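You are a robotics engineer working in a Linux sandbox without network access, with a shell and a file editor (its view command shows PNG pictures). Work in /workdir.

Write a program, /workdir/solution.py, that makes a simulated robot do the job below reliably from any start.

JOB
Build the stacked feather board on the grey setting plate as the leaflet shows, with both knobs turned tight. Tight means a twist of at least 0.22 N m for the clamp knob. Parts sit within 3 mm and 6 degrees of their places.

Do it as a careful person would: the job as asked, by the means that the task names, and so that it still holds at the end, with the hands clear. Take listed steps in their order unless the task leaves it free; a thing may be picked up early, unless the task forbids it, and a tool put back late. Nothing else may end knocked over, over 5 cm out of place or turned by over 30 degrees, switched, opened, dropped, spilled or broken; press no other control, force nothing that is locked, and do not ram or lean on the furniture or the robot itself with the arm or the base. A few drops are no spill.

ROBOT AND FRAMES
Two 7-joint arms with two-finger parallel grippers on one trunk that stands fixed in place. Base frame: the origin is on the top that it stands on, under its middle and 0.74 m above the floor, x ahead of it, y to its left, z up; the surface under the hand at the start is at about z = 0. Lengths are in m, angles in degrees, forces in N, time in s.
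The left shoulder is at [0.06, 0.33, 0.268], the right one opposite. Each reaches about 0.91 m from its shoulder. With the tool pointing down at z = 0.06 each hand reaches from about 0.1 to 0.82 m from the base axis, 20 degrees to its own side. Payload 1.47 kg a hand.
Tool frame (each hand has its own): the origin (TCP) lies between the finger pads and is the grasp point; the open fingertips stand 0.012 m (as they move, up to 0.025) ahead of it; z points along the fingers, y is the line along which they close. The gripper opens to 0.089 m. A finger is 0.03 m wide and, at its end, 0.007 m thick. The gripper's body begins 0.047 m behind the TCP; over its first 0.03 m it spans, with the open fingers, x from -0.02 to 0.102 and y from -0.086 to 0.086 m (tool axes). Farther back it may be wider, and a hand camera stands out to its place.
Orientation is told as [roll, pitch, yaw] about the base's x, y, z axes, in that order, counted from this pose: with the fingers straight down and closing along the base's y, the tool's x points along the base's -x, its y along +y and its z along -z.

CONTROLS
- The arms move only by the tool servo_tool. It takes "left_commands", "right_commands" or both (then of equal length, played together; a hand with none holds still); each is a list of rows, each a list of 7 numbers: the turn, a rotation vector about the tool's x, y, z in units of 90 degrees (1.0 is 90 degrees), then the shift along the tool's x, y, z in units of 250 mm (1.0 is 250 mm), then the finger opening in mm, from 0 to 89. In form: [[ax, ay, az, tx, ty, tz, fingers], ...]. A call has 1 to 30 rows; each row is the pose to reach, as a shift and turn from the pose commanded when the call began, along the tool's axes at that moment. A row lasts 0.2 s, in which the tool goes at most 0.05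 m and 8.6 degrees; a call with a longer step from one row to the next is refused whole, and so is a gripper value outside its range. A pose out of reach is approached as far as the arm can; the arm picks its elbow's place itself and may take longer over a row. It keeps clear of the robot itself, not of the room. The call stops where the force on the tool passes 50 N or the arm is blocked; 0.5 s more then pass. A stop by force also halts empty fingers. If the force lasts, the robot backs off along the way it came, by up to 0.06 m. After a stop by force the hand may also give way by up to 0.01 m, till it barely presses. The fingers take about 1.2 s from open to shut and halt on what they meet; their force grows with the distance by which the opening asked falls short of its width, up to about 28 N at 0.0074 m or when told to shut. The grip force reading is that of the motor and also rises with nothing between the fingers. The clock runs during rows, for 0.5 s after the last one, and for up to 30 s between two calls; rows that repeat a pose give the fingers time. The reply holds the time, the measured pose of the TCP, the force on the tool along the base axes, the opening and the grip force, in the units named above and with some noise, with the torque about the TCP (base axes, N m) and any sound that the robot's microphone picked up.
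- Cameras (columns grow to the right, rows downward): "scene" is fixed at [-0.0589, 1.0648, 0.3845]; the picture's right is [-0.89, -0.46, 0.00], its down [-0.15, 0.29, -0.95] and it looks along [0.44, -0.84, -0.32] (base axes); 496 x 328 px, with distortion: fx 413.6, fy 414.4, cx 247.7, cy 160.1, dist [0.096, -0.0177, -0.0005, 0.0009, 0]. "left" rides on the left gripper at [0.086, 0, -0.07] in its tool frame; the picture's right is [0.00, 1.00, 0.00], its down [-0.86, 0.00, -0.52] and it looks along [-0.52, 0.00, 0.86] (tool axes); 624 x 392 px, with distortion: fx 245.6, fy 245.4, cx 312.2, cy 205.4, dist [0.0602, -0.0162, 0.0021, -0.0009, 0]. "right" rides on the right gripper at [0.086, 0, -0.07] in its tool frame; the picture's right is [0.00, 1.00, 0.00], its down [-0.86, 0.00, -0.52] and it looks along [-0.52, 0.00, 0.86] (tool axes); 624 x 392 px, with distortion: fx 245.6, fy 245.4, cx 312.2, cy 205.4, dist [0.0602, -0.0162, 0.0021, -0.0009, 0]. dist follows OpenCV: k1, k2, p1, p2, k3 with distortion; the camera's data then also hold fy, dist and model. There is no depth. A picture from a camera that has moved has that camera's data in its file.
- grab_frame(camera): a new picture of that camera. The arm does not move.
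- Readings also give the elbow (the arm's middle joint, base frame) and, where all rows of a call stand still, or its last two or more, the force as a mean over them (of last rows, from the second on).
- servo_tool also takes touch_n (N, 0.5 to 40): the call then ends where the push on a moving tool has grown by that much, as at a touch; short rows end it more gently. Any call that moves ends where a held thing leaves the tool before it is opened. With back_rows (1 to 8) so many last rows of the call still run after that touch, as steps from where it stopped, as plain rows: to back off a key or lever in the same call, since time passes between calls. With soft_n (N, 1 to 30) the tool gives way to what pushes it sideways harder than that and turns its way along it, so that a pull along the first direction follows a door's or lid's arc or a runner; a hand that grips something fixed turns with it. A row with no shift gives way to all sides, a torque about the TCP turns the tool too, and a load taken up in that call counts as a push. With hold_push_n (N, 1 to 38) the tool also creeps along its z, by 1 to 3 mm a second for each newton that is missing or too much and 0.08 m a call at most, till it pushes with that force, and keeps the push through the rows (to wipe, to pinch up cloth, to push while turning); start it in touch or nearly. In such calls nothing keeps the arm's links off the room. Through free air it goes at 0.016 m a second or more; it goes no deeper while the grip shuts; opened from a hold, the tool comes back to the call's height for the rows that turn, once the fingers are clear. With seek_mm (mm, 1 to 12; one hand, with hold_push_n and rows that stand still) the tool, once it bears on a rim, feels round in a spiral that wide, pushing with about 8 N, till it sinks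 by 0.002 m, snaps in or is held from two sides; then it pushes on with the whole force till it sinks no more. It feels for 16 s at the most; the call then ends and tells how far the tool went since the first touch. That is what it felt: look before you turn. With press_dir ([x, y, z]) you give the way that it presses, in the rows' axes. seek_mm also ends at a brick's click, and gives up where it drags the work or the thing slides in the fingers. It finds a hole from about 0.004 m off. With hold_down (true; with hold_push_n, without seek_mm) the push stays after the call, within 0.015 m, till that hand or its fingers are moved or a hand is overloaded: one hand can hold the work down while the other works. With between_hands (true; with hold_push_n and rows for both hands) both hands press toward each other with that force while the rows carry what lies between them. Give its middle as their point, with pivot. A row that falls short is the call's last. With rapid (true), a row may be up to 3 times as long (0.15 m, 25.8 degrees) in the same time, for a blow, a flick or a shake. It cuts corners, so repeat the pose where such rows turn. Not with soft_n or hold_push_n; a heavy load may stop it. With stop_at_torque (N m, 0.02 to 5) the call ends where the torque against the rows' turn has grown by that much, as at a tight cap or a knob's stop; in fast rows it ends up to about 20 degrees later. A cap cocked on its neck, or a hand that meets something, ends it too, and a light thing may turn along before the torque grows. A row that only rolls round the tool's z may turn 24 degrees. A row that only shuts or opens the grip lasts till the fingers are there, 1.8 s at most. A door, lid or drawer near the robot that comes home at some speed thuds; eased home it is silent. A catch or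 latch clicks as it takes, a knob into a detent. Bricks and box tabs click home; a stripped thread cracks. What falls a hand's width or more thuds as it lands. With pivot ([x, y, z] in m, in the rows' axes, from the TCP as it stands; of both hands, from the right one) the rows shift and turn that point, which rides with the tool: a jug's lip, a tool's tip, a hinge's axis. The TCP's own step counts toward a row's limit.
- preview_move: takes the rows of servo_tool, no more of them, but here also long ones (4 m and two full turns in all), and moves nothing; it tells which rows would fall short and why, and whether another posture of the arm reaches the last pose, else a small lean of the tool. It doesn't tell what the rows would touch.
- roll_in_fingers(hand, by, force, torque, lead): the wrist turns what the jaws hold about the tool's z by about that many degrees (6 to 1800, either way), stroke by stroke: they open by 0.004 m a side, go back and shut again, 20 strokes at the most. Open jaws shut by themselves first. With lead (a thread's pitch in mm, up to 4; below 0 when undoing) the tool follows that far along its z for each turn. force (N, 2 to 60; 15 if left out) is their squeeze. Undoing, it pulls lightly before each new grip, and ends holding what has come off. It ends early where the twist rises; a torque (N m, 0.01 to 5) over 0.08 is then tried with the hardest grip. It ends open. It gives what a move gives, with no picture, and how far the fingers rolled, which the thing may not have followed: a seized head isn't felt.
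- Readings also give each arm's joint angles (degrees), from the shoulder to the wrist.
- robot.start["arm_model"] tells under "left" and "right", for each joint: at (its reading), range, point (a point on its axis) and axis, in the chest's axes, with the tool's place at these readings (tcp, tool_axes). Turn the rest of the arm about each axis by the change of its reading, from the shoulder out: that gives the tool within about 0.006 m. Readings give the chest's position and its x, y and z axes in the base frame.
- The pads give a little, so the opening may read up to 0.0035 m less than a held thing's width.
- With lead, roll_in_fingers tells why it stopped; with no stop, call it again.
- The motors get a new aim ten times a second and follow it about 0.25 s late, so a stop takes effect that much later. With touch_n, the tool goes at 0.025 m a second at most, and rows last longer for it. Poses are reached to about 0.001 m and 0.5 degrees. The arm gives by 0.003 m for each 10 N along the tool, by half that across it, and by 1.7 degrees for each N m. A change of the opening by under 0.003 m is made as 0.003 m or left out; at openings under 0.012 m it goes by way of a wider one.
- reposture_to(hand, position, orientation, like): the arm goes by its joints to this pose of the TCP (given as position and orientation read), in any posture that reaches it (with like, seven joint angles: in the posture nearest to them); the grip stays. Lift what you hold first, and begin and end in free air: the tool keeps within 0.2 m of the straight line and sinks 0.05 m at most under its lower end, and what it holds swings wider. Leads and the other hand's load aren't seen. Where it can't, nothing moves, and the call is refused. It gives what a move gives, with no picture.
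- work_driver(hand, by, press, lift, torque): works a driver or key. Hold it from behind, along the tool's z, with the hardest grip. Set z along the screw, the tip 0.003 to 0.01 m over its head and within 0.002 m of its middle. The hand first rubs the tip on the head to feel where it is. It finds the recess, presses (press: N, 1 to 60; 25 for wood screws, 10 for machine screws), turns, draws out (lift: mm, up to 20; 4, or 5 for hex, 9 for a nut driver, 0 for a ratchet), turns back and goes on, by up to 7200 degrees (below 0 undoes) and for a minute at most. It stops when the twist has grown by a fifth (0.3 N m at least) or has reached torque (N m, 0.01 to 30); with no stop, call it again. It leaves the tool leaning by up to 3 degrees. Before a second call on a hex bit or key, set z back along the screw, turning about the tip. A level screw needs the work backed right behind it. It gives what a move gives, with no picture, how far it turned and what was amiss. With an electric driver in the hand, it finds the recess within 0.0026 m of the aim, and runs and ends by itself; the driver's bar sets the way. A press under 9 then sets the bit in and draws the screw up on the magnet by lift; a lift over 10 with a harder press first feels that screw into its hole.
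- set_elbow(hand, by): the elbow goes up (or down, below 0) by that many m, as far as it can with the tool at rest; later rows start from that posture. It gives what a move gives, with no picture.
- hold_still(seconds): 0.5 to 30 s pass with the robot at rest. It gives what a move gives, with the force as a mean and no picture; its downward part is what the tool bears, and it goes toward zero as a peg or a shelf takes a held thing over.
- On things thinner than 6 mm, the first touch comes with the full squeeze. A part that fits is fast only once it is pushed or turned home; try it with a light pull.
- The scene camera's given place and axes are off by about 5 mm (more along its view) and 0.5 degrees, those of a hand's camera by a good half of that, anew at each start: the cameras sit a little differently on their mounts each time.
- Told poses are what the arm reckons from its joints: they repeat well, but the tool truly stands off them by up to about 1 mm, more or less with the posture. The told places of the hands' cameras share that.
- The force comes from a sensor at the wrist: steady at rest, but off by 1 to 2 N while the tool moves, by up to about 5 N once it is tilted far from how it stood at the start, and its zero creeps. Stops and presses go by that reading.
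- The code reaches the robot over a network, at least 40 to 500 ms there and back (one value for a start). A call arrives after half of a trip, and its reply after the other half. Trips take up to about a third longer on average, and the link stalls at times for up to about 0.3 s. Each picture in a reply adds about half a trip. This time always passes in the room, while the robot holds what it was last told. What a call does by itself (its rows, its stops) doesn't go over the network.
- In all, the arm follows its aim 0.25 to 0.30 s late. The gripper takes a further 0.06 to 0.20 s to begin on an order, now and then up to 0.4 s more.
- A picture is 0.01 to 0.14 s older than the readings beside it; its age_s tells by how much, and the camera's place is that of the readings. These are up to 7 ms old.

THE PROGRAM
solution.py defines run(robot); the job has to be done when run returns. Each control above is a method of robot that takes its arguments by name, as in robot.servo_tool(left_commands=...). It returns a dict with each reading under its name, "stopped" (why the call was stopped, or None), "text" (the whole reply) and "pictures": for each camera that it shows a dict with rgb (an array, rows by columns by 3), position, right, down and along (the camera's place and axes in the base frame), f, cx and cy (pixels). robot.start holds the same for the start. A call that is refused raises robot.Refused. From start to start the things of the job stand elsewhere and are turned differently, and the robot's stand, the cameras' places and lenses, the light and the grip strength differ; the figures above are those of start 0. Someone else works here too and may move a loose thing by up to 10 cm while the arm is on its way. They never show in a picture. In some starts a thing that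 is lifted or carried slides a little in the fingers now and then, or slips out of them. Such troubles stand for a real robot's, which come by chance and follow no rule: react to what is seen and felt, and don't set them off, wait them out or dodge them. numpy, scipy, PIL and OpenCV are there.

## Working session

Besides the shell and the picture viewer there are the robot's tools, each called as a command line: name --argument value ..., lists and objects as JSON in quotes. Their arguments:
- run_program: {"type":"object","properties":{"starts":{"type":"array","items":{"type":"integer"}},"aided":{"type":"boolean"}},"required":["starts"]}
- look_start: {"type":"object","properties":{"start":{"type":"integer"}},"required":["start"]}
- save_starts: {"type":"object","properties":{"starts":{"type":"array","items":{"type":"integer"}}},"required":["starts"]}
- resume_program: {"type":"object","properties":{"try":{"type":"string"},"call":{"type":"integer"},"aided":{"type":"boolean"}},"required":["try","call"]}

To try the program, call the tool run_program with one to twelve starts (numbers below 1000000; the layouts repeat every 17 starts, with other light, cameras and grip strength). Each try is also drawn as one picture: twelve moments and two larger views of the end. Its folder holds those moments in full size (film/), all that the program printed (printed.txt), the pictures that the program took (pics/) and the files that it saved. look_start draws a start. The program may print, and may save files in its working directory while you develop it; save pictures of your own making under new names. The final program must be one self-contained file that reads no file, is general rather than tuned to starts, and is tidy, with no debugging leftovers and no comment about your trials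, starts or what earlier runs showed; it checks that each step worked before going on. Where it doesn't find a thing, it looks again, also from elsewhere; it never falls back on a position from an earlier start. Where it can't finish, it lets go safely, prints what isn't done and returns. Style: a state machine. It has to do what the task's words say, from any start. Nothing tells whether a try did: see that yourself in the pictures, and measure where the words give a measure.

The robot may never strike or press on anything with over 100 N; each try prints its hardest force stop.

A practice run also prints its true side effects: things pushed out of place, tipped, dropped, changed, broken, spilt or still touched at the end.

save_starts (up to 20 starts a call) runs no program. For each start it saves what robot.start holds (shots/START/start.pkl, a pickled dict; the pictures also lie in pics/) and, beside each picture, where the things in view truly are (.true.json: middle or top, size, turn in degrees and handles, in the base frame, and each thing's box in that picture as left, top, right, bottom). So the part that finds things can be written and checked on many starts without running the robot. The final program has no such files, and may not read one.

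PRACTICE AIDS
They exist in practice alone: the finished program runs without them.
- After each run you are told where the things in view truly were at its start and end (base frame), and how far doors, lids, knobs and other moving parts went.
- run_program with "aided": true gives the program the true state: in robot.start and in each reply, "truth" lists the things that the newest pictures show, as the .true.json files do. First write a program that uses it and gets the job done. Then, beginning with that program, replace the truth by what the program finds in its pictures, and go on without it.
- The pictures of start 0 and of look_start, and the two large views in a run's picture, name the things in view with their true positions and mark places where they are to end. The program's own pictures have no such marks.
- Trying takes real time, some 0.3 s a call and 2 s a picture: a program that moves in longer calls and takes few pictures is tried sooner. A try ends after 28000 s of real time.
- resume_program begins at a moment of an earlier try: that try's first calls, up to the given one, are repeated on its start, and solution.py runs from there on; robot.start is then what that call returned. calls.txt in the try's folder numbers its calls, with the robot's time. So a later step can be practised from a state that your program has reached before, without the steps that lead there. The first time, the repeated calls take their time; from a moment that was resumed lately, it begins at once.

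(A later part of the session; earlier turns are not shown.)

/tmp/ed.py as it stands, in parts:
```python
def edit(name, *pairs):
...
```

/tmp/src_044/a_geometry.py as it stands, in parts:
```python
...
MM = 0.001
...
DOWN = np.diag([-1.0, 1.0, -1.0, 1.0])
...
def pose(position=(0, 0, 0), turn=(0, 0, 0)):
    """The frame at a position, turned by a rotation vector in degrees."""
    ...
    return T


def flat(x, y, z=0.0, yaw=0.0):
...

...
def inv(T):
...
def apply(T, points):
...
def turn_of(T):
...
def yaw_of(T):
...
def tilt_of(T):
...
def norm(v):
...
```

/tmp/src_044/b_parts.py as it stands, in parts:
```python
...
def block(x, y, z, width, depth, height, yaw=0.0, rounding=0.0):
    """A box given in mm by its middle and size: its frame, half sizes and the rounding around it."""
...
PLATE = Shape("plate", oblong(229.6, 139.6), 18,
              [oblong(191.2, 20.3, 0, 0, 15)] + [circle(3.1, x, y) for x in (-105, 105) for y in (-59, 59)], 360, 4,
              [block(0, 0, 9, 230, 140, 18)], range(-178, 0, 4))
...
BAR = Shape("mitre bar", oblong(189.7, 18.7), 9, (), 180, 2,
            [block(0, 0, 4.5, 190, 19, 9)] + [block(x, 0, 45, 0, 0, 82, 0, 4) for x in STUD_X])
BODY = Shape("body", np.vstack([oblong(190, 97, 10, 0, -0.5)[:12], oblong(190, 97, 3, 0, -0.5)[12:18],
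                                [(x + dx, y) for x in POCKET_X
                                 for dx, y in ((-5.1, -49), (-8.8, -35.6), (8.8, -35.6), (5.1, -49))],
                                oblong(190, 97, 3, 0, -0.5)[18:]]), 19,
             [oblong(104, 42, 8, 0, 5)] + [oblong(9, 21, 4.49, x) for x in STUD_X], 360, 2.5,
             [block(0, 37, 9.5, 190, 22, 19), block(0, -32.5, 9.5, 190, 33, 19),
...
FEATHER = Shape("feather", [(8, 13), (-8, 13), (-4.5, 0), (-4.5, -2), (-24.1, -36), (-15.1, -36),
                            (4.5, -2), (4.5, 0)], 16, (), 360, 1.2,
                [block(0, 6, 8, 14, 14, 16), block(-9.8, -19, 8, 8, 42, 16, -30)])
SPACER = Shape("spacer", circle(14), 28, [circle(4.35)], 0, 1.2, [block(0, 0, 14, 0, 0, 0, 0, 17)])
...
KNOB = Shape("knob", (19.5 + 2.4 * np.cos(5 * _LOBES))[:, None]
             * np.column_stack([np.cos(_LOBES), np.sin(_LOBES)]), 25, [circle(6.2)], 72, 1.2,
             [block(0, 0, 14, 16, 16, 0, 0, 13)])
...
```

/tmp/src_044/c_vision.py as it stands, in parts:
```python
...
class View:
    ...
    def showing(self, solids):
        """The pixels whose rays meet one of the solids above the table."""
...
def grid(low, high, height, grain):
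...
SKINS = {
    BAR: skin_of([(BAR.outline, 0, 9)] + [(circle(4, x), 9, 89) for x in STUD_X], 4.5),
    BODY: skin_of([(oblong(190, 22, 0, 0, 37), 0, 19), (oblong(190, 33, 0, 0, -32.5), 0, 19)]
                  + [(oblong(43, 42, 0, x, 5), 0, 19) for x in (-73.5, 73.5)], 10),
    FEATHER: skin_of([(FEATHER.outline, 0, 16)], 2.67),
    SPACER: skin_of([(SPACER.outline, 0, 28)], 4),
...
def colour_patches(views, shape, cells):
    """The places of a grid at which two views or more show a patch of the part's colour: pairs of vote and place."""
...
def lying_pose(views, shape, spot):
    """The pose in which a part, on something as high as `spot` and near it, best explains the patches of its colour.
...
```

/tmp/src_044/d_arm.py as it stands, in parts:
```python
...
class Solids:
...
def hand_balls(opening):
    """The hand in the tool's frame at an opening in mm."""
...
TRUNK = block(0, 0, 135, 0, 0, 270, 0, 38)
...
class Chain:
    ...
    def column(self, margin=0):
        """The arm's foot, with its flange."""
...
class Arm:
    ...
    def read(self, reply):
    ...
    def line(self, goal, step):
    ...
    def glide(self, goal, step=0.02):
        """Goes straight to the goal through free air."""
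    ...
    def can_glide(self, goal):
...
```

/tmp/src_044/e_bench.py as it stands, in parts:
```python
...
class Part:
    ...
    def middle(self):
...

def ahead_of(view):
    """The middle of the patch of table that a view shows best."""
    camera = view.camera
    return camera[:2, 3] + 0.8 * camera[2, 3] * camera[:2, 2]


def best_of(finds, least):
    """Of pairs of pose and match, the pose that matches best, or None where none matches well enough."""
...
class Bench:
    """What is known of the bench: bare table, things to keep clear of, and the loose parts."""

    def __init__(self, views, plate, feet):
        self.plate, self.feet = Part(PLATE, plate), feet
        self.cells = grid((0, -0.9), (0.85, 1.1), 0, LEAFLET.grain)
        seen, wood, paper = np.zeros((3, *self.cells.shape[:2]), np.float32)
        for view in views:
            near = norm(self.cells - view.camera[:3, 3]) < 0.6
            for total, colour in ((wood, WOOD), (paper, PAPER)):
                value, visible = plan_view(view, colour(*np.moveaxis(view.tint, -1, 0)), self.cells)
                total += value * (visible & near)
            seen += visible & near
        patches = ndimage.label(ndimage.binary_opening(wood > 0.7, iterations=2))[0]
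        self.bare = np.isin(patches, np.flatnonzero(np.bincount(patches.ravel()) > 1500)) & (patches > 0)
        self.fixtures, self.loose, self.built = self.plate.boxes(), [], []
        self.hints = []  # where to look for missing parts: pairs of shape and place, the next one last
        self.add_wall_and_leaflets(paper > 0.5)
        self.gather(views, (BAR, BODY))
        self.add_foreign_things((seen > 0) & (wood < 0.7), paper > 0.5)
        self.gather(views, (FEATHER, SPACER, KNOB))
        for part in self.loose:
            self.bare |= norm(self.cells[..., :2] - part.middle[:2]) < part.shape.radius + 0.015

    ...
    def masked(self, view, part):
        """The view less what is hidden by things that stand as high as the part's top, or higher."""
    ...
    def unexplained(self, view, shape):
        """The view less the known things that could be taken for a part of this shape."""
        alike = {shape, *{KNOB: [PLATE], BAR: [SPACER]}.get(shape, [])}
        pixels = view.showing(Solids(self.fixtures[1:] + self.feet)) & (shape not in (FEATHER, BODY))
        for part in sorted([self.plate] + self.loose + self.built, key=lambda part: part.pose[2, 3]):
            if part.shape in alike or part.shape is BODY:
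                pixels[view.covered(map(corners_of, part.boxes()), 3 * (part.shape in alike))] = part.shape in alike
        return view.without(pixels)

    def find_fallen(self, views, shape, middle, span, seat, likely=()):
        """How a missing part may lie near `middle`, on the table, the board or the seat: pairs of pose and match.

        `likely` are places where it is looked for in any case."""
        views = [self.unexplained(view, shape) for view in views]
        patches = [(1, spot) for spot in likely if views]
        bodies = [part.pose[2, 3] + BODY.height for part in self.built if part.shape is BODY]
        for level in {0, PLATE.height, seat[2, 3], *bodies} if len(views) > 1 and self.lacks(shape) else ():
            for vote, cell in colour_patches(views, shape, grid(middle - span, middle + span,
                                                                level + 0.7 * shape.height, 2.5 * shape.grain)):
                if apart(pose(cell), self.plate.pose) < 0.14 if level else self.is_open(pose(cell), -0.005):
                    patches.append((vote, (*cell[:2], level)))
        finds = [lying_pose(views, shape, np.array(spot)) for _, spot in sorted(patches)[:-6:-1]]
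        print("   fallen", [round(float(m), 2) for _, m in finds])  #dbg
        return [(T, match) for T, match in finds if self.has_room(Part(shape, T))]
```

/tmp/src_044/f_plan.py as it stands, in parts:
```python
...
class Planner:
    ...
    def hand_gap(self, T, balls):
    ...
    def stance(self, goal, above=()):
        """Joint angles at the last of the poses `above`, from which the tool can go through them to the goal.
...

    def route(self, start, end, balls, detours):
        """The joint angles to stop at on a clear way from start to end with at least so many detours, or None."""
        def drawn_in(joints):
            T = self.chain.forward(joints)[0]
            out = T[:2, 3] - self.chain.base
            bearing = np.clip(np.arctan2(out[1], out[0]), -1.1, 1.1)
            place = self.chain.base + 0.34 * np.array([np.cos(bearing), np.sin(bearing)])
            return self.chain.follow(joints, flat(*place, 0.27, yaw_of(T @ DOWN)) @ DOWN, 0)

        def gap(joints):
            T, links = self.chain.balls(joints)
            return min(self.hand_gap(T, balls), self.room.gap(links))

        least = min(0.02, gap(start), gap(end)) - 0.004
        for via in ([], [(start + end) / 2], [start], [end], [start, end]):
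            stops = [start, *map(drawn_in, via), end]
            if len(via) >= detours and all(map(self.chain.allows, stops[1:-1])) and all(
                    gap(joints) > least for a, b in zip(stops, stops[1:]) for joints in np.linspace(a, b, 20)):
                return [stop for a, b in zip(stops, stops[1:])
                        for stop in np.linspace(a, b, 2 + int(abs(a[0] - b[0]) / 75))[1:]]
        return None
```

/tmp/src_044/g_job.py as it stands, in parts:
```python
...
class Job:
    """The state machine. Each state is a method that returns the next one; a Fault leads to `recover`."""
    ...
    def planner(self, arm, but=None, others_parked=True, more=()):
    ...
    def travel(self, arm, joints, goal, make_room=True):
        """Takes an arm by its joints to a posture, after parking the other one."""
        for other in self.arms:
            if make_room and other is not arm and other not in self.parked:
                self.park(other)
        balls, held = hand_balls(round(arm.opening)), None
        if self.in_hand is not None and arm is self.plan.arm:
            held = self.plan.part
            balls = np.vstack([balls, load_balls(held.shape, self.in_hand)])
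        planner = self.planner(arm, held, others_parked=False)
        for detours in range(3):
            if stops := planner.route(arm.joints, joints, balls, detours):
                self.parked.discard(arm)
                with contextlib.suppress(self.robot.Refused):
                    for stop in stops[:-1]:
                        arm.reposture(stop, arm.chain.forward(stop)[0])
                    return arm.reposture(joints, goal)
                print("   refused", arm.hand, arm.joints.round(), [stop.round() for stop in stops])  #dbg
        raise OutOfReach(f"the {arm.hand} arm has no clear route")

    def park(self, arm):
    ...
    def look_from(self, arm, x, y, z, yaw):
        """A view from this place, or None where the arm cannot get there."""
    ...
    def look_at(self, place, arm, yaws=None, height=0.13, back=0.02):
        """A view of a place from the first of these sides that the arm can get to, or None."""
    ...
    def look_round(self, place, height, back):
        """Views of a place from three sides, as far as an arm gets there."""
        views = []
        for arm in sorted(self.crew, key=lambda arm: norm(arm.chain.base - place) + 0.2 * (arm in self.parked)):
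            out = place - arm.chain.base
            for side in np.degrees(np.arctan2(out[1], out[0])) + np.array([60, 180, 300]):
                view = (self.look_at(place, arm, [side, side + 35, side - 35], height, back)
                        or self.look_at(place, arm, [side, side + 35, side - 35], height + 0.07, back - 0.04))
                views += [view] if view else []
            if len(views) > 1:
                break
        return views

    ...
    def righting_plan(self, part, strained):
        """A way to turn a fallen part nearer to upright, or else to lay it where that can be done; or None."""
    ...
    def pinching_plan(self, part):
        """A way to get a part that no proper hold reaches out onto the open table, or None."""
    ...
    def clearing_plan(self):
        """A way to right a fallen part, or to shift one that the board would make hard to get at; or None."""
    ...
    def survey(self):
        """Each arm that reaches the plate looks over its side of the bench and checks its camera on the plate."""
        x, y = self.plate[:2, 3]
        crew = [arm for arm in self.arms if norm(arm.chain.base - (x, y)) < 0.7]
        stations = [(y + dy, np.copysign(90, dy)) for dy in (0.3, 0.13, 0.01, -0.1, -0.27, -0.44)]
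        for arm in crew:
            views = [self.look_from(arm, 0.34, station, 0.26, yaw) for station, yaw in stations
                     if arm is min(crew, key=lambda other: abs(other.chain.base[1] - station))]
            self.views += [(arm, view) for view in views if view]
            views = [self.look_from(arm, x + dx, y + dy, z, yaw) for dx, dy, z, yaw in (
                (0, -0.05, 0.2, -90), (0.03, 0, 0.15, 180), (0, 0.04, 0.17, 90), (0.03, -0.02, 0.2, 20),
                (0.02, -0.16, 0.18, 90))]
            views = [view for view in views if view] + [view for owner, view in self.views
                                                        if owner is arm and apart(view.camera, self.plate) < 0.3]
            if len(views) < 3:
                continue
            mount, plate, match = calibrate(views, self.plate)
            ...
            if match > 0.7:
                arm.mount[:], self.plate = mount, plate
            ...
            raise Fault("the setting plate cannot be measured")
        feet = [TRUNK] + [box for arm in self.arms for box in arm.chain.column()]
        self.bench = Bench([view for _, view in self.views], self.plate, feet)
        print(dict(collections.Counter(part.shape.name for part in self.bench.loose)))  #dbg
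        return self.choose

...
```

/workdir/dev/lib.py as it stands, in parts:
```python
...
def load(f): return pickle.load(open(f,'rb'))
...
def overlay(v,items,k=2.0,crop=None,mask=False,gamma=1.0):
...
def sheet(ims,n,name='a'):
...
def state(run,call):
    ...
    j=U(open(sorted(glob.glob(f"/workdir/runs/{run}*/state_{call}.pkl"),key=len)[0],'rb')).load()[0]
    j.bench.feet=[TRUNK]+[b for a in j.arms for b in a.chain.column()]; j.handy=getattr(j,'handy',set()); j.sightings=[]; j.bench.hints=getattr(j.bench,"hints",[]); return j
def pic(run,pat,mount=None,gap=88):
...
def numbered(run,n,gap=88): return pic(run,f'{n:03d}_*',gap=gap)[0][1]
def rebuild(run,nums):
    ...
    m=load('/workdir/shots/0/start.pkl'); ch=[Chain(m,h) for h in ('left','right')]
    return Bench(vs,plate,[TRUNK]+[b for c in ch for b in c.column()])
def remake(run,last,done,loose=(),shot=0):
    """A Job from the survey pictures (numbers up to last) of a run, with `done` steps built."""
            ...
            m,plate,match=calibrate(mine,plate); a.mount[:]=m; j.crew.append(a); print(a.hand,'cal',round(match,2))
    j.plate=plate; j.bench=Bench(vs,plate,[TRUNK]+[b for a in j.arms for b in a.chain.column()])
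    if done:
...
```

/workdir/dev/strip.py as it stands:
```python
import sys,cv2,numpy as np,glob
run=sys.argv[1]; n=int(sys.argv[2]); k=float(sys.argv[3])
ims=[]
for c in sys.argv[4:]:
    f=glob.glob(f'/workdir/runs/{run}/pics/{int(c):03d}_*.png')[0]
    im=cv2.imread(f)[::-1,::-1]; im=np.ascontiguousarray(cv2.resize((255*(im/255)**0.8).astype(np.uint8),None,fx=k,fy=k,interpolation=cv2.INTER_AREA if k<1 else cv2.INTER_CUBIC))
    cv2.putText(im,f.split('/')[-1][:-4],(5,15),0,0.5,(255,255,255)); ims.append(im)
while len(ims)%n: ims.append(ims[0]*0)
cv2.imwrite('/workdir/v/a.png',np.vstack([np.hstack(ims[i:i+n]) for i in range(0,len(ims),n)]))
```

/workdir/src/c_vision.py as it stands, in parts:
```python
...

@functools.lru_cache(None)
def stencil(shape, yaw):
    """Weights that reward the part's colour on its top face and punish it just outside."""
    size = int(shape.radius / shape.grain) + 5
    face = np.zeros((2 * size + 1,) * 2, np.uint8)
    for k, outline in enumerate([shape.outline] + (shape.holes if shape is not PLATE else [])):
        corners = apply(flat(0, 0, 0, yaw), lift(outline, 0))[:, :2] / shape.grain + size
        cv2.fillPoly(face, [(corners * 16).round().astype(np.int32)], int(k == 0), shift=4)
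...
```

```bash
cd /workdir && cat > /tmp/t3.py <<'EOF'
exec(open('/workdir/dev/lib.py').read())
class Sim:
    class Refused(Exception): pass
    def __init__(s,start): s.start=start
rows=[]
for k in list(range(17))+[102]+list(range(200,280)):
    s=load(f'/workdir/shots/{k}/start.pkl'); j=Job(Sim(s)); L,R=j.arms; j0=[a.joints.copy() for a in j.arms]
    log=[]
    def rp(arm):
        def f(q,goal): arm.joints=q; arm.pose=arm.aim=goal; log.append(arm.hand[0])
        return f
    for a in j.arms: a.reposture=rp(a); a.look=lambda: 1
    try: j.park(R); pr='ok'
    except Fault: pr='NOPARK'
    ok=j.look_from(L,0.3,0.17,0.26,0)
    rows.append((s['left_position'],s['right_position']))
    if pr!='ok' or not ok or len(log)>4 or max(abs(j0[0][2]),abs(j0[1][2]))>62 or max(s['left_position'][0],s['right_position'][0])>0.5: print(k,pr,ok,''.join(log),s['left_position'],j0[0].round(),s['right_position'],j0[1].round())
rows=np.array(rows); print(rows.min(0),rows.max(0))
EOF
OMP_NUM_THREADS=1 python /tmp/t3.py
```

```text
1 ok 1 rrrll [0.3684, 0.5246, 0.3336] [-49. -23.  13. 121.   5.  81. 143.] [0.4582, 0.0639, 0.2407] [  41.   17.    4.   93.   -1.   70. -134.]
16 ok None r [0.44, 0.3839, 0.25] [-57. -24.  43. 130.  18.  69. 157.] [0.5333, 0.0224, 0.2604] [  22.   24.   19.   81.   -8.   76. -138.]
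102 ok None rr [0.5296, 0.3729, 0.2518] [  67.   65. -109.  108.   60.   98.  132.] [0.3874, -0.0562, 0.2813] [  36.  -10.    3.  119.    1.   71. -141.]
204 ok 1 rrl [0.4717, 0.2515, 0.2447] [  88.  -31.  -66.  124.  -30.   72. -145.] [0.4459, -0.1245, 0.2761] [  42.   -8.  -13.  117.   -2.   70. -150.]
211 ok 1 rl [0.5468, 0.0395, 0.2601] [   4.   21.   33.   88.  -12.   74. -142.] [0.4409, -0.4086, 0.3038] [-61. -24.  41. 122.  16.  78. 154.]
247 ok 1 rll [0.3544, 0.5336, 0.325] [-49. -24.  11. 124.   5.  80. 141.] [0.5396, 0.0143, 0.2481] [  18.   25.   23.   83.  -10.   74. -138.]
257 ok 1 rrrll [0.3421, 0.4163, 0.3397] [-48. -39.  21. 130.  13.  88. 148.] [0.4623, 0.0249, 0.2451] [  34.   12.    8.   99.   -2.   69. -137.]
261 ok None rr [0.5148, 0.3872, 0.256] [  66.   66. -112.  110.   59.  100.  129.] [0.3887, -0.048, 0.323] [  36.   -9.    4.  111.    1.   78. -140.]
273 ok 1 rll [0.3846, 0.41, 0.2895] [-42. -31.  23. 133.  12.  76. 154.] [0.5408, 0.0088, 0.2677] [  18.   24.   23.   80.   -9.   77. -139.]
[[ 0.068 -0.073  0.244]
 [ 0.277 -0.667  0.24 ]] [[0.547 0.731 0.349]
 [0.541 0.084 0.35 ]]
```

```bash
cd /workdir && python dev/hunts.py 2>&1 | tail -1; cd /workdir && grep -l "hunts.pkl" dev/*.py; python - <<'EOF'
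exec(open('/workdir/dev/ed.py').read())
edit('e_bench.py',
'''        """The view less the known things that could be taken for a part of this shape."""
        alike = {shape, *{KNOB: [PLATE], BAR: [SPACER]}.get(shape, [])}
        pixels = view.showing(Solids(self.fixtures[1:] + self.feet)) & (shape not in (FEATHER, BODY))
''',
'''        """The view less the robot's posts and the known things that could be taken for a part of this shape."""
        alike = {shape, *{KNOB: [PLATE], BAR: [SPACER]}.get(shape, [])}
        pixels = view.showing(Solids(self.posts if shape in (FEATHER, BODY) else self.fixtures[1:] + self.feet))
''',
'''        views = [self.unexplained(view, shape) for view in views]
        patches = [(1, spot) for spot in likely if views]
''',
'''        @functools.lru_cache(None)
        def onto(level):
            return [self.masked(view, Part(shape, flat(0, 0, level + 0.006))) for view in views]

        views = [self.unexplained(view, shape) for view in views]
        patches = [(1, spot) for spot in likely if views]
''',
'''            for vote, cell in colour_patches(views, shape, grid(middle - span, middle + span,
                                                                level + 0.7 * shape.height, 2.5 * shape.grain)):
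''',
'''            cells = grid(middle - span, middle + span, level + 0.7 * shape.height, 2.5 * shape.grain)
            for vote, cell in colour_patches(onto(level), shape, cells):
''',
'''lying_pose(views, shape, np.array(spot)) for''', '''lying_pose(onto(spot[2]), shape, np.array(spot)) for''',
'''        `likely` are places where it is looked for in any case."""
''',
'''        `likely` are places where it is looked for in any case. What stands taller than the part may hide it."""
''',
'''    def __init__(self, views, plate, feet):
        self.plate, self.feet = Part(PLATE, plate), feet
''',
'''    def __init__(self, views, plate, chains):
        self.plate = Part(PLATE, plate)
        self.feet = [TRUNK] + [box for chain in chains for box in chain.column()]
        self.posts = post(0, 0, 30) + [box for chain in chains for box in post(*chain.base / MM, 46)]
''',
'''def ahead_of(view):''',
'''def post(x, y, radius):
    """One of the robot's upright posts as an eight-sided prism, given in mm."""
    return [block(x, y, 150, 2 * radius, 0.83 * radius, 300, yaw) for yaw in (0, 45, 90, 135)]


def ahead_of(view):''')
edit('g_job.py',
'''        feet = [TRUNK] + [box for arm in self.arms for box in arm.chain.column()]
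        self.bench = Bench([view for _, view in self.views], self.plate, feet)
''',
'''        self.bench = Bench([view for _, view in self.views], self.plate, [arm.chain for arm in self.arms])
''',
'''        """Takes an arm by its joints to a posture, after parking the other one."""
''',
'''        """Takes an arm by its joints to a posture, after parking the other one.

        Where no route is clear, the hand first backs up and away in a straight line."""
''',
'''        for detours in range(3):
            if stops := planner.route(arm.joints, joints, balls, detours):
''',
'''        for backing, detours in itertools.product((False, True), range(3)):
            if backing and not detours:
                back = planner.retreat(arm.aim, balls)
                if back is None or not arm.can_glide(back):
                    break
                print("   retreat", arm.hand, arm.aim[:3, 3], back[:3, 3])  #dbg
                self.parked.discard(arm)
                arm.glide(back)
            if stops := planner.route(arm.joints, joints, balls, detours):
''',
'''        """Views of a place from three sides, as far as an arm gets there."""
''',
'''        """Views of a place from three sides, as far as an arm gets there: from close by, from higher or from afar."""
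''',
'''                view = (self.look_at(place, arm, [side, side + 35, side - 35], height, back)
                        or self.look_at(place, arm, [side, side + 35, side - 35], height + 0.07, back - 0.04))
''',
'''                yaws = [side, side + 35, side - 35]
                view = (self.look_at(place, arm, yaws, height, back)
                        or self.look_at(place, arm, yaws, height + 0.07, back - 0.04)
                        or self.look_at(place, arm, yaws + [side + 65, side - 65], height + 0.03, 0.14))
''')
edit('f_plan.py',
'''    def route(self, start, end, balls, detours):''',
'''    def retreat(self, T, balls):
        """A pose high in the middle of the arm's reach to which the hand has a straight way from T, or None."""
        out = T[:2, 3] - self.chain.base
        back = flat(*self.chain.base + 0.36 * out / norm(out), 0.35, yaw_of(T @ DOWN)) @ DOWN
        change, least = inv(T) @ back, min(0.02, self.hand_gap(T, balls)) - 0.004
        clear = all(self.hand_gap(T @ pose(share * change[:3, 3], share * turn_of(change)), balls) > least
                    for share in np.linspace(0, 1, 15))
        return back if clear and norm(change[:3, 3]) > 0.03 else None

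    def route(self, start, end, balls, detours):''')
EOF
sed -i 's/Bench(vs,plate,\[TRUNK\]+\[b for a in j.arms for b in a.chain.column()\])/Bench(vs,plate,[a.chain for a in j.arms])/; s/Bench(vs,plate,\[TRUNK\]+\[b for c in ch for b in c.column()\])/Bench(vs,plate,ch)/; s/    j.bench.feet=\[TRUNK\]/    j.bench.posts=post(0,0,30)+[b for a in j.arms for b in post(*a.chain.base\/MM,46)]; j.bench.feet=[TRUNK]/' dev/lib.py
cat > /tmp/t2.py <<'EOF'
exec(open('/workdir/dev/lib.py').read())
def show(f): return [(Part(FEATHER,T).middle.round(3),round(T[2,2],2),round(m,2)) for T,m in f]
j,view=remake('045_start99',49,14,[(KNOB,0.492,0.348,173),(KNOB,0.436,-0.195,-24)])
seat=j.seat(j.step); P=np.array([0.312,0.127]); t=time.time()
print(show(j.bench.find_fallen([view(n) for n in (560,562,564)],FEATHER,P,0.18,seat)), time.time()-t)
f=j.bench.find_fallen([view(n) for n in (566,568,570)],FEATHER,P,0.06,seat,[(*P,0)]); print(show(f))
p=Part(FEATHER,best_of(f,0),True); j.bench.loose.append(p); pl=j.clearing_plan(); print(pl and (pl.arm.hand,pl.part.shape.name,tilt_of(pl.pick.goal),pl.target[2,:3]))
j,view=remake('045_start103',49,14,[(KNOB,0.161,0.233,-126),(KNOB,0.633,-0.033,-12)])
seat=j.seat(j.step); P=np.array([0.128,0.362])
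ims=[]
for ns in ((714,716),(738,740),(716,738,740),(714,716,738,740)):
    f=j.bench.find_fallen([view(n) for n in ns],FEATHER,P,0.1,seat); print(ns,show(f))
T=best_of(f,0); print(T)
for n in (714,716,738,740):
    v=j.bench.unexplained(view(n),FEATHER); ims.append(overlay(v,[(apply(T,SKINS[FEATHER][::7,:3]),(0,0,255))],1.1,None,True))
sheet(ims,2)
p=Part(FEATHER,T,True); j.bench.loose.append(p)
for st in (False,True):
    pl=j.righting_plan(p,st); print(pl and (pl.arm.hand,tilt_of(pl.pick.goal),pl.target[2,:3]))
pl=j.pinching_plan(p); print(pl and (pl.arm.hand,tilt_of(pl.pick.goal),pl.target[2,:3]))
def lf(arm,x,y,z,yaw):
    goal = flat(x, y, z, yaw) @ DOWN; pl=j.planner(arm)
    q = pl.stance(goal)[0] if pl.hand_gap(goal, hand_balls(89)) > 0.01 else None
    return None if q is None else (arm.hand,round(x,2),round(y,2),round(z,2),round(yaw),q.round())
j.look_from=lf
print(j.look_round(np.array([0.14,0.382]),0.2,0)); print(j.look_round(P,0.13,0.07))
EOF
OMP_NUM_THREADS=1 python /tmp/t2.py
```

```text
Counter({('feather', 'hunt'): 136, ('feather', 'examine'): 59, ('spacer', 'hunt'): 45, ('spacer', 'examine'): 28, ('knob', 'hunt'): 24, ('knob', 'examine'): 12, ('mitre bar', 'hunt'): 8, ('body', 'hunt'): 8, ('body', 'examine'): 5, ('mitre bar', 'examine'): 1})
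dev/hunts.py
dev/x19.py
dev/x20.py
left cal 0.99
right cal 0.98
   fallen [0.57]
[(array([0.314, 0.127, 0.008]), np.float64(-1.0), np.float64(0.57))] 1.572420358657837
   fallen [0.42, 0.42]
[(array([0.314, 0.127, 0.008]), np.float64(-1.0), np.float64(0.42)), (array([0.314, 0.128, 0.008]), np.float64(-1.0), np.float64(0.42))]
('left', 'feather', np.float64(58.00000000000001), array([-0.867,  0.498,  0.   ]))
left cal 0.93
right cal 0.98
   fallen [0.52]
(714, 716) [(array([0.128, 0.367, 0.008]), np.float64(0.0), np.float64(0.52))]
   fallen [0.54]
(738, 740) [(array([0.133, 0.368, 0.006]), np.float64(0.0), np.float64(0.54))]
   fallen [0.42]
(716, 738, 740) [(array([0.129, 0.363, 0.008]), np.float64(0.0), np.float64(0.42))]
   fallen [0.46]
(714, 716, 738, 740) [(array([0.129, 0.363, 0.008]), np.float64(0.0), np.float64(0.46))]
[[ 0.045  0.136 -0.99   0.139]
 [ 0.307  0.941  0.144  0.374]
 [ 0.951 -0.31   0.     0.011]
 [ 0.     0.     0.     1.   ]]
None
None
None
[('left', np.float64(0.23), np.float64(0.27), np.float64(0.23), 128, array([ 19., -67.,   0., 162.,   0.,  85., -33.])), ('left', np.float64(0.26), np.float64(0.46), np.float64(0.23), 213, array([-33., -50.,   0., 156.,   0.,  74.,   0.])), ('left', np.float64(0.07), np.float64(0.51), np.float64(0.23), 298, array([-85., -67.,   0., 162.,   0.,  85.,  33.]))]
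[('left', np.float64(0.2), np.float64(0.24), np.float64(0.16), 120, array([ 33., -72.,   0., 175.,   0.,  77., -27.])), ('left', np.float64(0.25), np.float64(0.42), np.float64(0.16), 205, array([-25., -53.,   0., 169.,   0.,  64.,   0.])), ('left', np.float64(0.08), np.float64(0.49), np.float64(0.16), 290, array([-99., -74.,  16., 175.,  15.,  79.,  12.]))]
```

View /workdir/v/a.png

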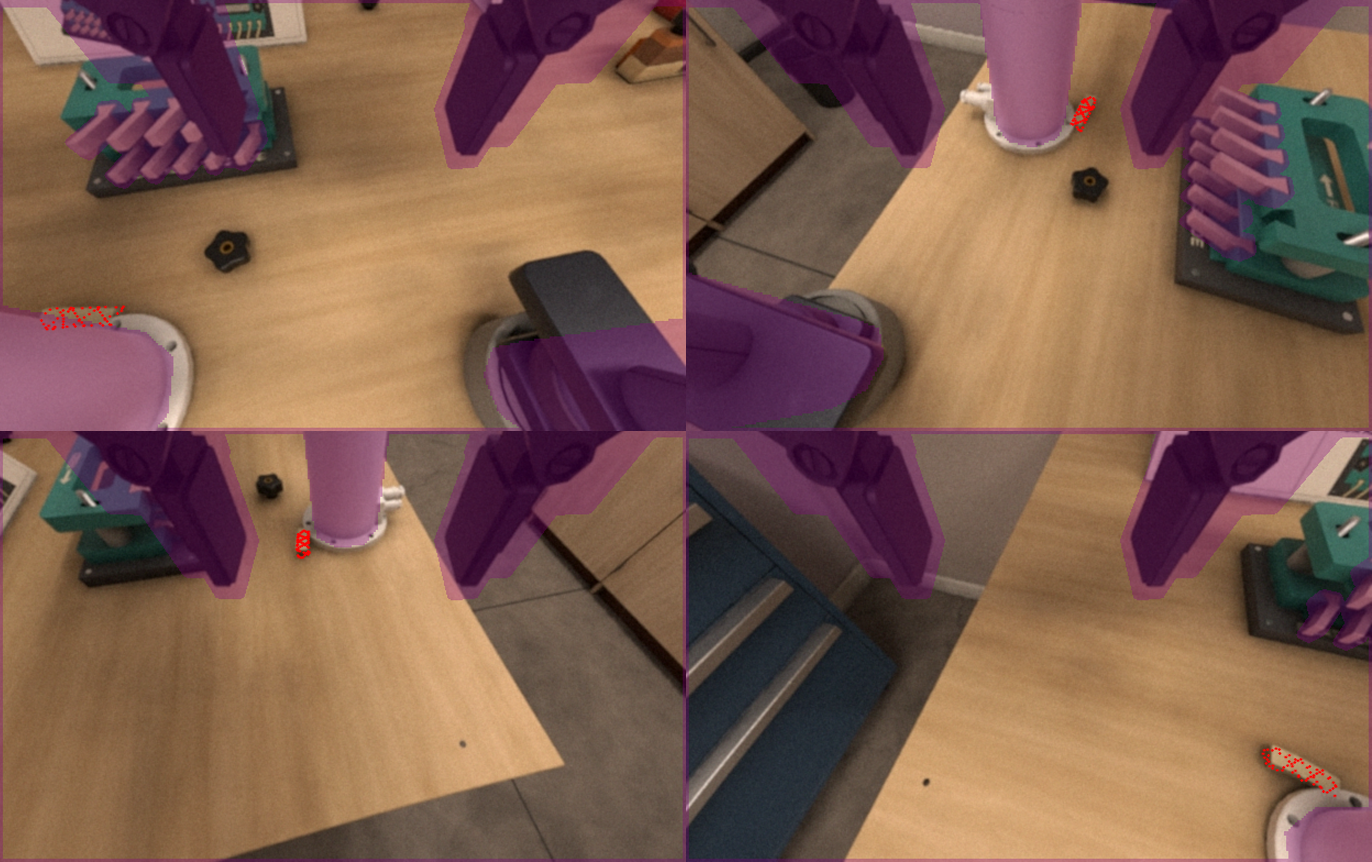

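```bash
cd /workdir && cat > /tmp/t4.py <<'EOF'
exec(open('/workdir/dev/lib.py').read())
for run,a,b in (('045_start103',655,700),('045_start99',535,565)):
  for n in range(a,b):
    if glob.glob(f'/workdir/runs/{run}/pics/{n:03d}_*.png'):
        v=numbered(run,n); print(n,v.tool[:3,3],round(yaw_of(v.tool@DOWN)),round(tilt_of(v.tool)),end=' | ')
  print()
EOF
OMP_NUM_THREADS=1 python /tmp/t4.py; python dev/strip.py 045_start103 3 0.7 $(ls runs/045_start103/pics | grep png | cut -c1-3 | awk '$1>=673 && $1<=697' | tail -9)
```

```text
666 [0.443 0.109 0.13 ] 30 0 | 670 [0.473 0.096 0.169] -60 0 | 674 [0.473 0.096 0.056] -60 0 | 681 [0.276 0.242 0.122] 150 0 | 692 [0.275 0.243 0.17 ] 150 0 | 695 [0.388 0.386 0.199] 70 0 | 697 [0.388 0.386 0.199] -170 0 | 699 [0.388 0.386 0.199] -50 0 | 
537 [0.288 0.058 0.056] -120 0 | 544 [0.291 0.144 0.176] -167 1 | 547 [0.29  0.144 0.199] 21 0 | 549 [0.291 0.144 0.199] 141 0 | 552 [0.29  0.145 0.199] -99 0 | 554 [0.248 0.101 0.128] 22 0 | 556 [0.369 0.084 0.127] 141 0 | 558 [0.324 0.196 0.128] -99 0 | 560 [0.29  0.145 0.199] 21 0 | 562 [0.291 0.145 0.199] 141 0 | 564 [0.291 0.145 0.2  ] -99 0 | 
```

View /workdir/v/a.png

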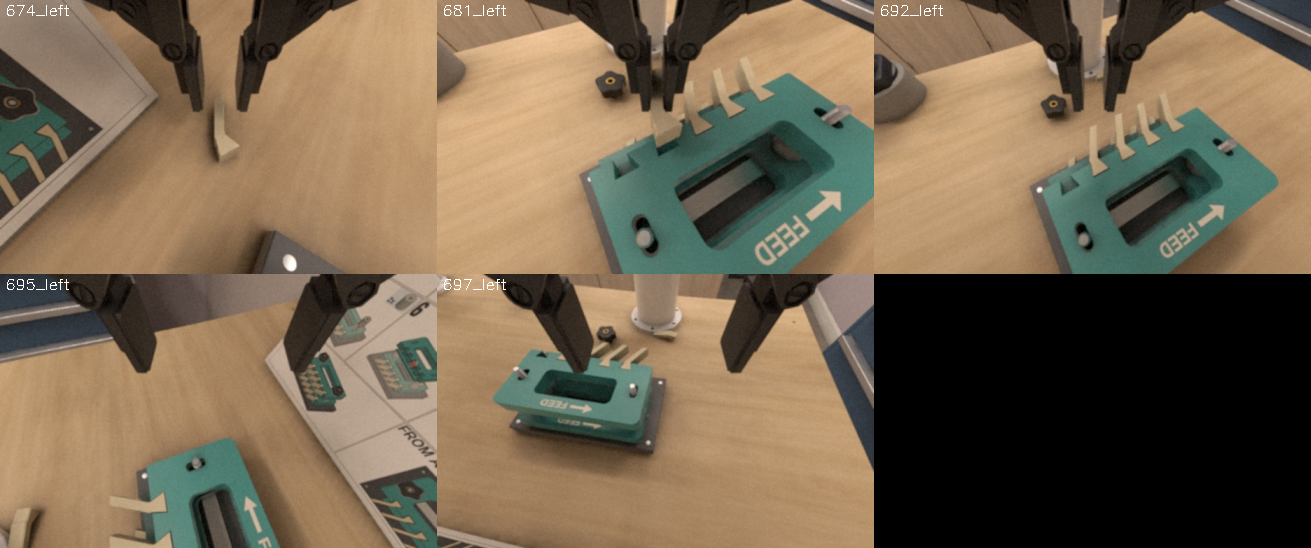

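```bash
cd /workdir && sed -i "s/(('045_start103',655,700),('045_start99',535,565))/(('045_start103',565,668),)/" /tmp/t4.py && OMP_NUM_THREADS=1 python /tmp/t4.py; OMP_NUM_THREADS=1 python dev/spot.py 045_start103 480 0.128 0.362 0.012 12
```

```text
565 [0.276 0.339 0.169] 150 0 | 569 [0.488 0.149 0.169] 47 0 | 573 [0.488 0.149 0.055] 47 0 | 580 [0.276 0.305 0.123] 150 0 | 587 [0.276 0.307 0.17 ] 150 0 | 591 [ 0.211 -0.094  0.169] -172 0 | 595 [ 0.21  -0.093  0.056] -172 0 | 601 [0.276 0.274 0.122] 150 0 | 609 [0.276 0.275 0.17 ] 150 0 | 614 [0.596 0.033 0.169] 25 0 | 618 [0.596 0.034 0.057] 25 0 | 626 [0.458 0.134 0.174] -109 0 | 629 [0.458 0.134 0.199] 34 0 | 631 [0.458 0.134 0.199] 154 0 | 633 [0.457 0.134 0.2  ] -86 0 | 635 [0.453 0.127 0.124] 41 0 | 637 [0.535 0.163 0.195] 161 0 | 639 [0.493 0.242 0.125] -80 0 | 642 [0.457 0.134 0.2  ] 34 0 | 644 [0.458 0.134 0.199] 154 0 | 646 [0.458 0.134 0.2  ] -86 0 | 650 [0.497 0.168 0.169] -143 58 | 666 [0.443 0.109 0.13 ] 30 0 | 
```

View /workdir/v/a.png

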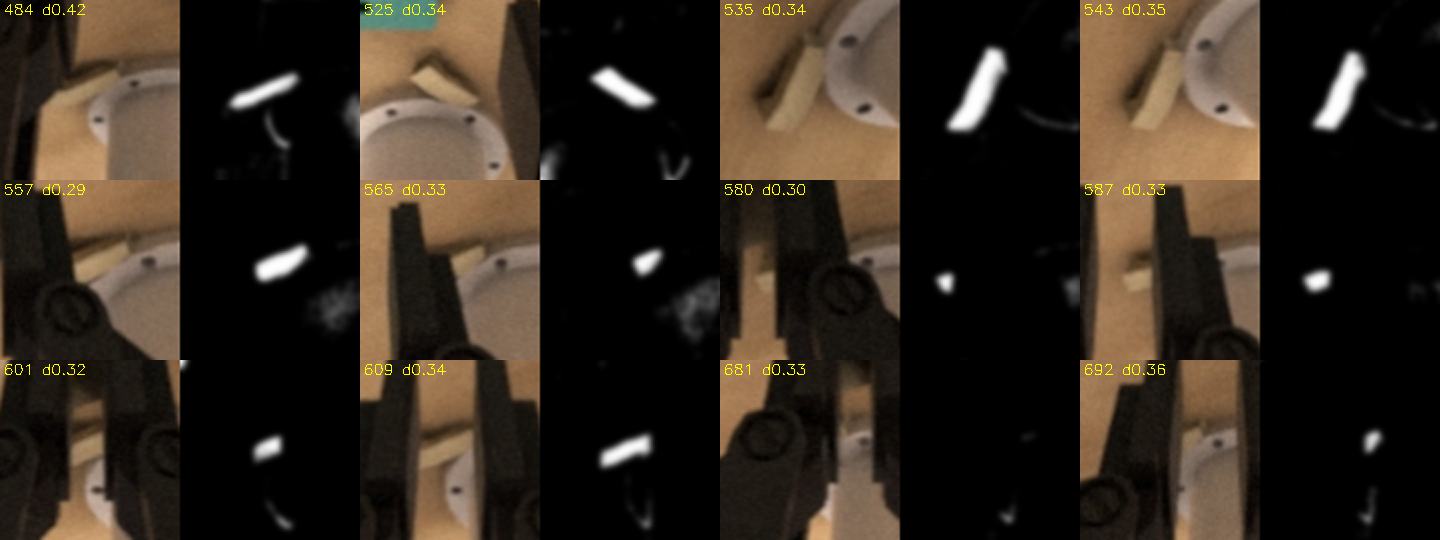

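```bash
cd /workdir && sed -i "s/565,668/50,240/" /tmp/t4.py && OMP_NUM_THREADS=1 python /tmp/t4.py
```

```text
56 [0.209 0.351 0.169] -10 28 | 61 [0.209 0.351 0.061] -10 28 | 63 [0.209 0.351 0.169] -10 28 | 69 [0.391 0.408 0.269] -2 0 | 74 [0.167 0.364 0.17 ] -174 28 | 77 [0.167 0.364 0.17 ] -174 28 | 82 [0.176 0.365 0.17 ] 5 50 | 86 [0.177 0.365 0.06 ] 6 50 | 93 [0.177 0.365 0.169] 5 50 | 98 [0.186 0.404 0.269] 77 0 | 101 [0.206 0.338 0.269] -43 0 | 105 [0.196 0.424 0.128] -145 0 | 115 [0.248 0.613 0.269] 118 0 | 117 [0.156 0.435 0.27 ] 66 0 | 121 [0.178 0.409 0.269] 16 0 | 125 [0.196 0.424 0.127] -145 0 | 131 [0.144 0.386 0.169] -150 28 | 134 [0.144 0.386 0.169] -150 28 | 139 [0.155 0.434 0.269] 66 0 | 142 [0.178 0.409 0.269] 16 0 | 146 [0.197 0.423 0.127] -146 0 | 152 [0.141 0.386 0.169] -150 40 | 155 [0.141 0.386 0.169] -150 40 | 159 [0.156 0.434 0.269] 66 0 | 163 [0.178 0.408 0.27 ] 16 0 | 166 [0.196 0.425 0.127] -145 0 | 172 [0.143 0.388 0.169] -135 28 | 182 [0.144 0.39  0.168] -135 28 | 186 [0.165 0.425 0.269] 61 0 | 190 [0.184 0.398 0.269] 11 0 | 193 [0.165 0.425 0.269] 61 0 | 197 [0.184 0.398 0.269] 11 0 | 200 [0.165 0.425 0.27 ] 61 0 | 204 [0.184 0.398 0.269] 10 0 | 207 [0.165 0.425 0.269] 60 0 | 211 [0.184 0.398 0.269] 11 0 | 216 [0.465 0.284 0.17 ] 95 0 | 220 [0.464 0.284 0.058] 95 0 | 226 [0.349 0.244 0.058] 90 0 | 
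```

```bash
cd /workdir && python dev/strip.py 045_start103 4 0.6 56 61 74 82 86 93 98 105 131 152 166 172 182 186 190 211; awk '{print $1,$2,$4}' runs/045_start103/calls.txt | sed -n '62,78p;140,152p' | tr '\n' ';'
```

```text
62 123.2 servo_tool;63 123.4 grab_frame;64 124.2 preview_move;65 125.2 servo_tool;66 127.1 servo_tool;67 127.3 grab_frame;68 129.8 servo_tool;69 131.6 servo_tool;70 133.4 servo_tool;71 135.2 servo_tool;72 136.5 servo_tool;73 136.7 grab_frame;74 143.8 reposture_to;75 145.9 servo_tool;76 146.2 grab_frame;77 149.8 reposture_to;78 153.4 reposture_to;140 285.9 servo_tool;141 288.2 servo_tool;142 290.4 servo_tool;143 291.9 servo_tool;144 294.5 servo_tool;145 296.6 servo_tool;146 296.9 grab_frame;147 300.3 reposture_to;148 302.8 reposture_to;149 304.4 servo_tool;150 304.6 grab_frame;151 308.8 reposture_to;152 312.9 reposture_to;
```

View /workdir/v/a.png

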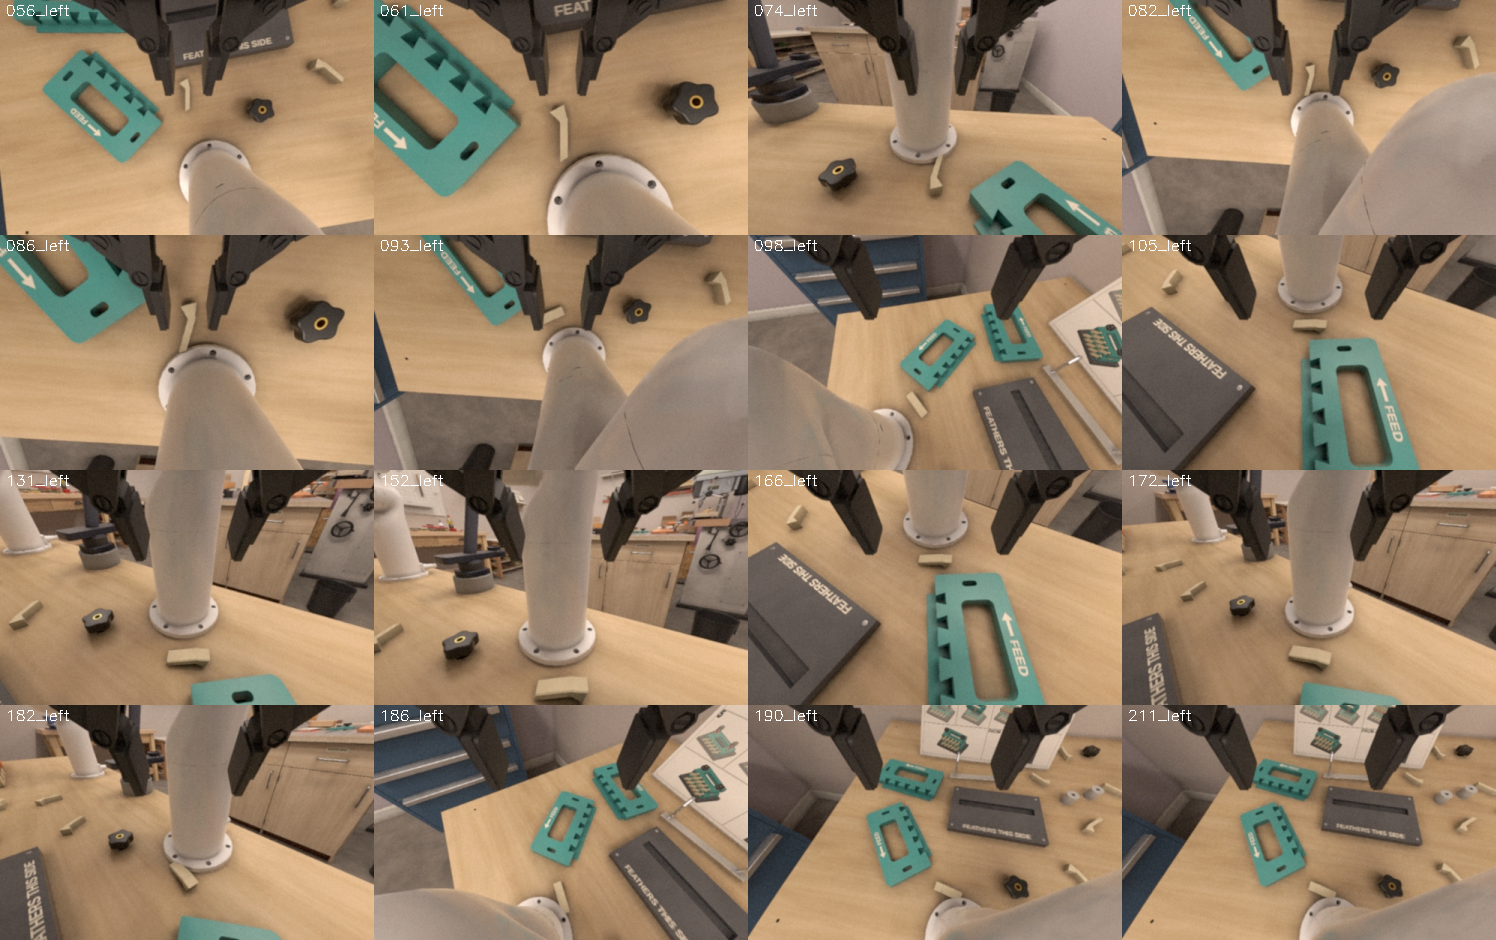

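```bash
cd /workdir && sed -i "s/'045_start103',50,240/'045_start95',560,800/" /tmp/t4.py && OMP_NUM_THREADS=1 python /tmp/t4.py; cat dev/x20.py
```

```text
569 [0.388 0.57  0.17 ] -90 0 | 574 [0.228 0.144 0.169] -117 0 | 579 [0.228 0.144 0.062] -119 0 | 586 [0.35  0.648 0.142] -18 0 | 592 [0.352 0.65  0.123] -126 0 | 594 [0.352 0.651 0.123] -18 0 | 654 [0.351 0.649 0.19 ] -179 0 | 656 [0.351 0.648 0.19 ] -179 0 | 661 [0.351 0.648 0.116] -126 0 | 663 [0.35  0.648 0.116] -18 0 | 675 [0.351 0.649 0.176] -38 0 | 679 [0.483 0.414 0.169] -58 0 | 683 [0.484 0.414 0.062] -56 0 | 689 [0.35  0.492 0.142] -54 0 | 702 [0.352 0.493 0.123] -162 0 | 704 [0.352 0.493 0.123] -54 0 | 762 [0.351 0.492 0.189] 145 0 | 
from lib import *
import lib,io
from multiprocessing import Pool
H=load('/tmp/hunts.pkl')
def setup(h):
    j=state(h['run'],h['state']); B=j.bench; sh=SN[h['shape']]
    B.built=[Part(SN[n],T) for n,T in h['built']]; B.loose=[Part(SN[n],T,tilt_of(T)>5 or T[2,3]>0.003) for n,T in h['loose']]
    if h['tag']=='examine': B.loose=[p for p in B.loose if p.shape is not sh or norm(p.middle[:2]-h['place'])>0.004]
    return j,B,sh,[View(p,p['tool'],p['mount'],88.8) for p in h['views']]
def one(i):
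    h=H[i]; j,B,sh,V=setup(h); t=time.time(); o=io.StringIO(); lib.VERBOSE='-v' in sys.argv
    with contextlib.redirect_stdout(o): T=best_of(B.find_fallen(V,sh,h['place'],0.18 if h['tag']=='hunt' else 0.06,j.seat(STEPS[h['step']]),[(*h['place'],Part(sh,h['held']).floor)] if h['tag']=='examine' else ()),0.2 if h['tag']=='examine' else 0.35)
    tr=[x for x in h['truth'] if norm(x[0][:2]-h['place'])<(0.2 if h['tag']=='hunt' else 0.07)]
    if not B.lacks(sh): return None
    m=None if T is None else Part(sh,T).middle
    e=min([norm(m-x[0]) for x in h['truth']],default=9) if T is not None else None
    kind='none' if T is None and not tr else 'MISS' if T is None else 'ok' if e<0.0065 else 'OFF' if e<0.03 else 'FALSE'
    pickle.dump(T,open(f'/tmp/T_{i}.pkl','wb')) if kind in('ok','OFF') else 0
    return kind,h['shape'],f"{i} {h['run'][4:]} c{h['call']} {h['tag']} {h['shape']} {kind} {'' if m is None else (m*1000).round()} {'' if T is None else round(np.degrees(np.arccos(T[2,2])))} true {[((x[0]*1000).round().tolist(),x[1]) for x in tr]} {o.getvalue().strip()} t{time.time()-t:.0f}"
if __name__=='__main__':
    sel=[int(a) for a in sys.argv[1:] if a.isdigit()] or [i for i,h in enumerate(H) if h['shape'].split()[-1] in sys.argv or 'all' in sys.argv]
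    with Pool(2) as p: R=[r for r in p.map(one,sel,1) if r]
    for k,s,l in R:
        if k not in('none','ok') or '-a' in sys.argv and k=='ok' or '-v' in sys.argv: print(l)
    print(collections.Counter(r[:2] for r in R))
```

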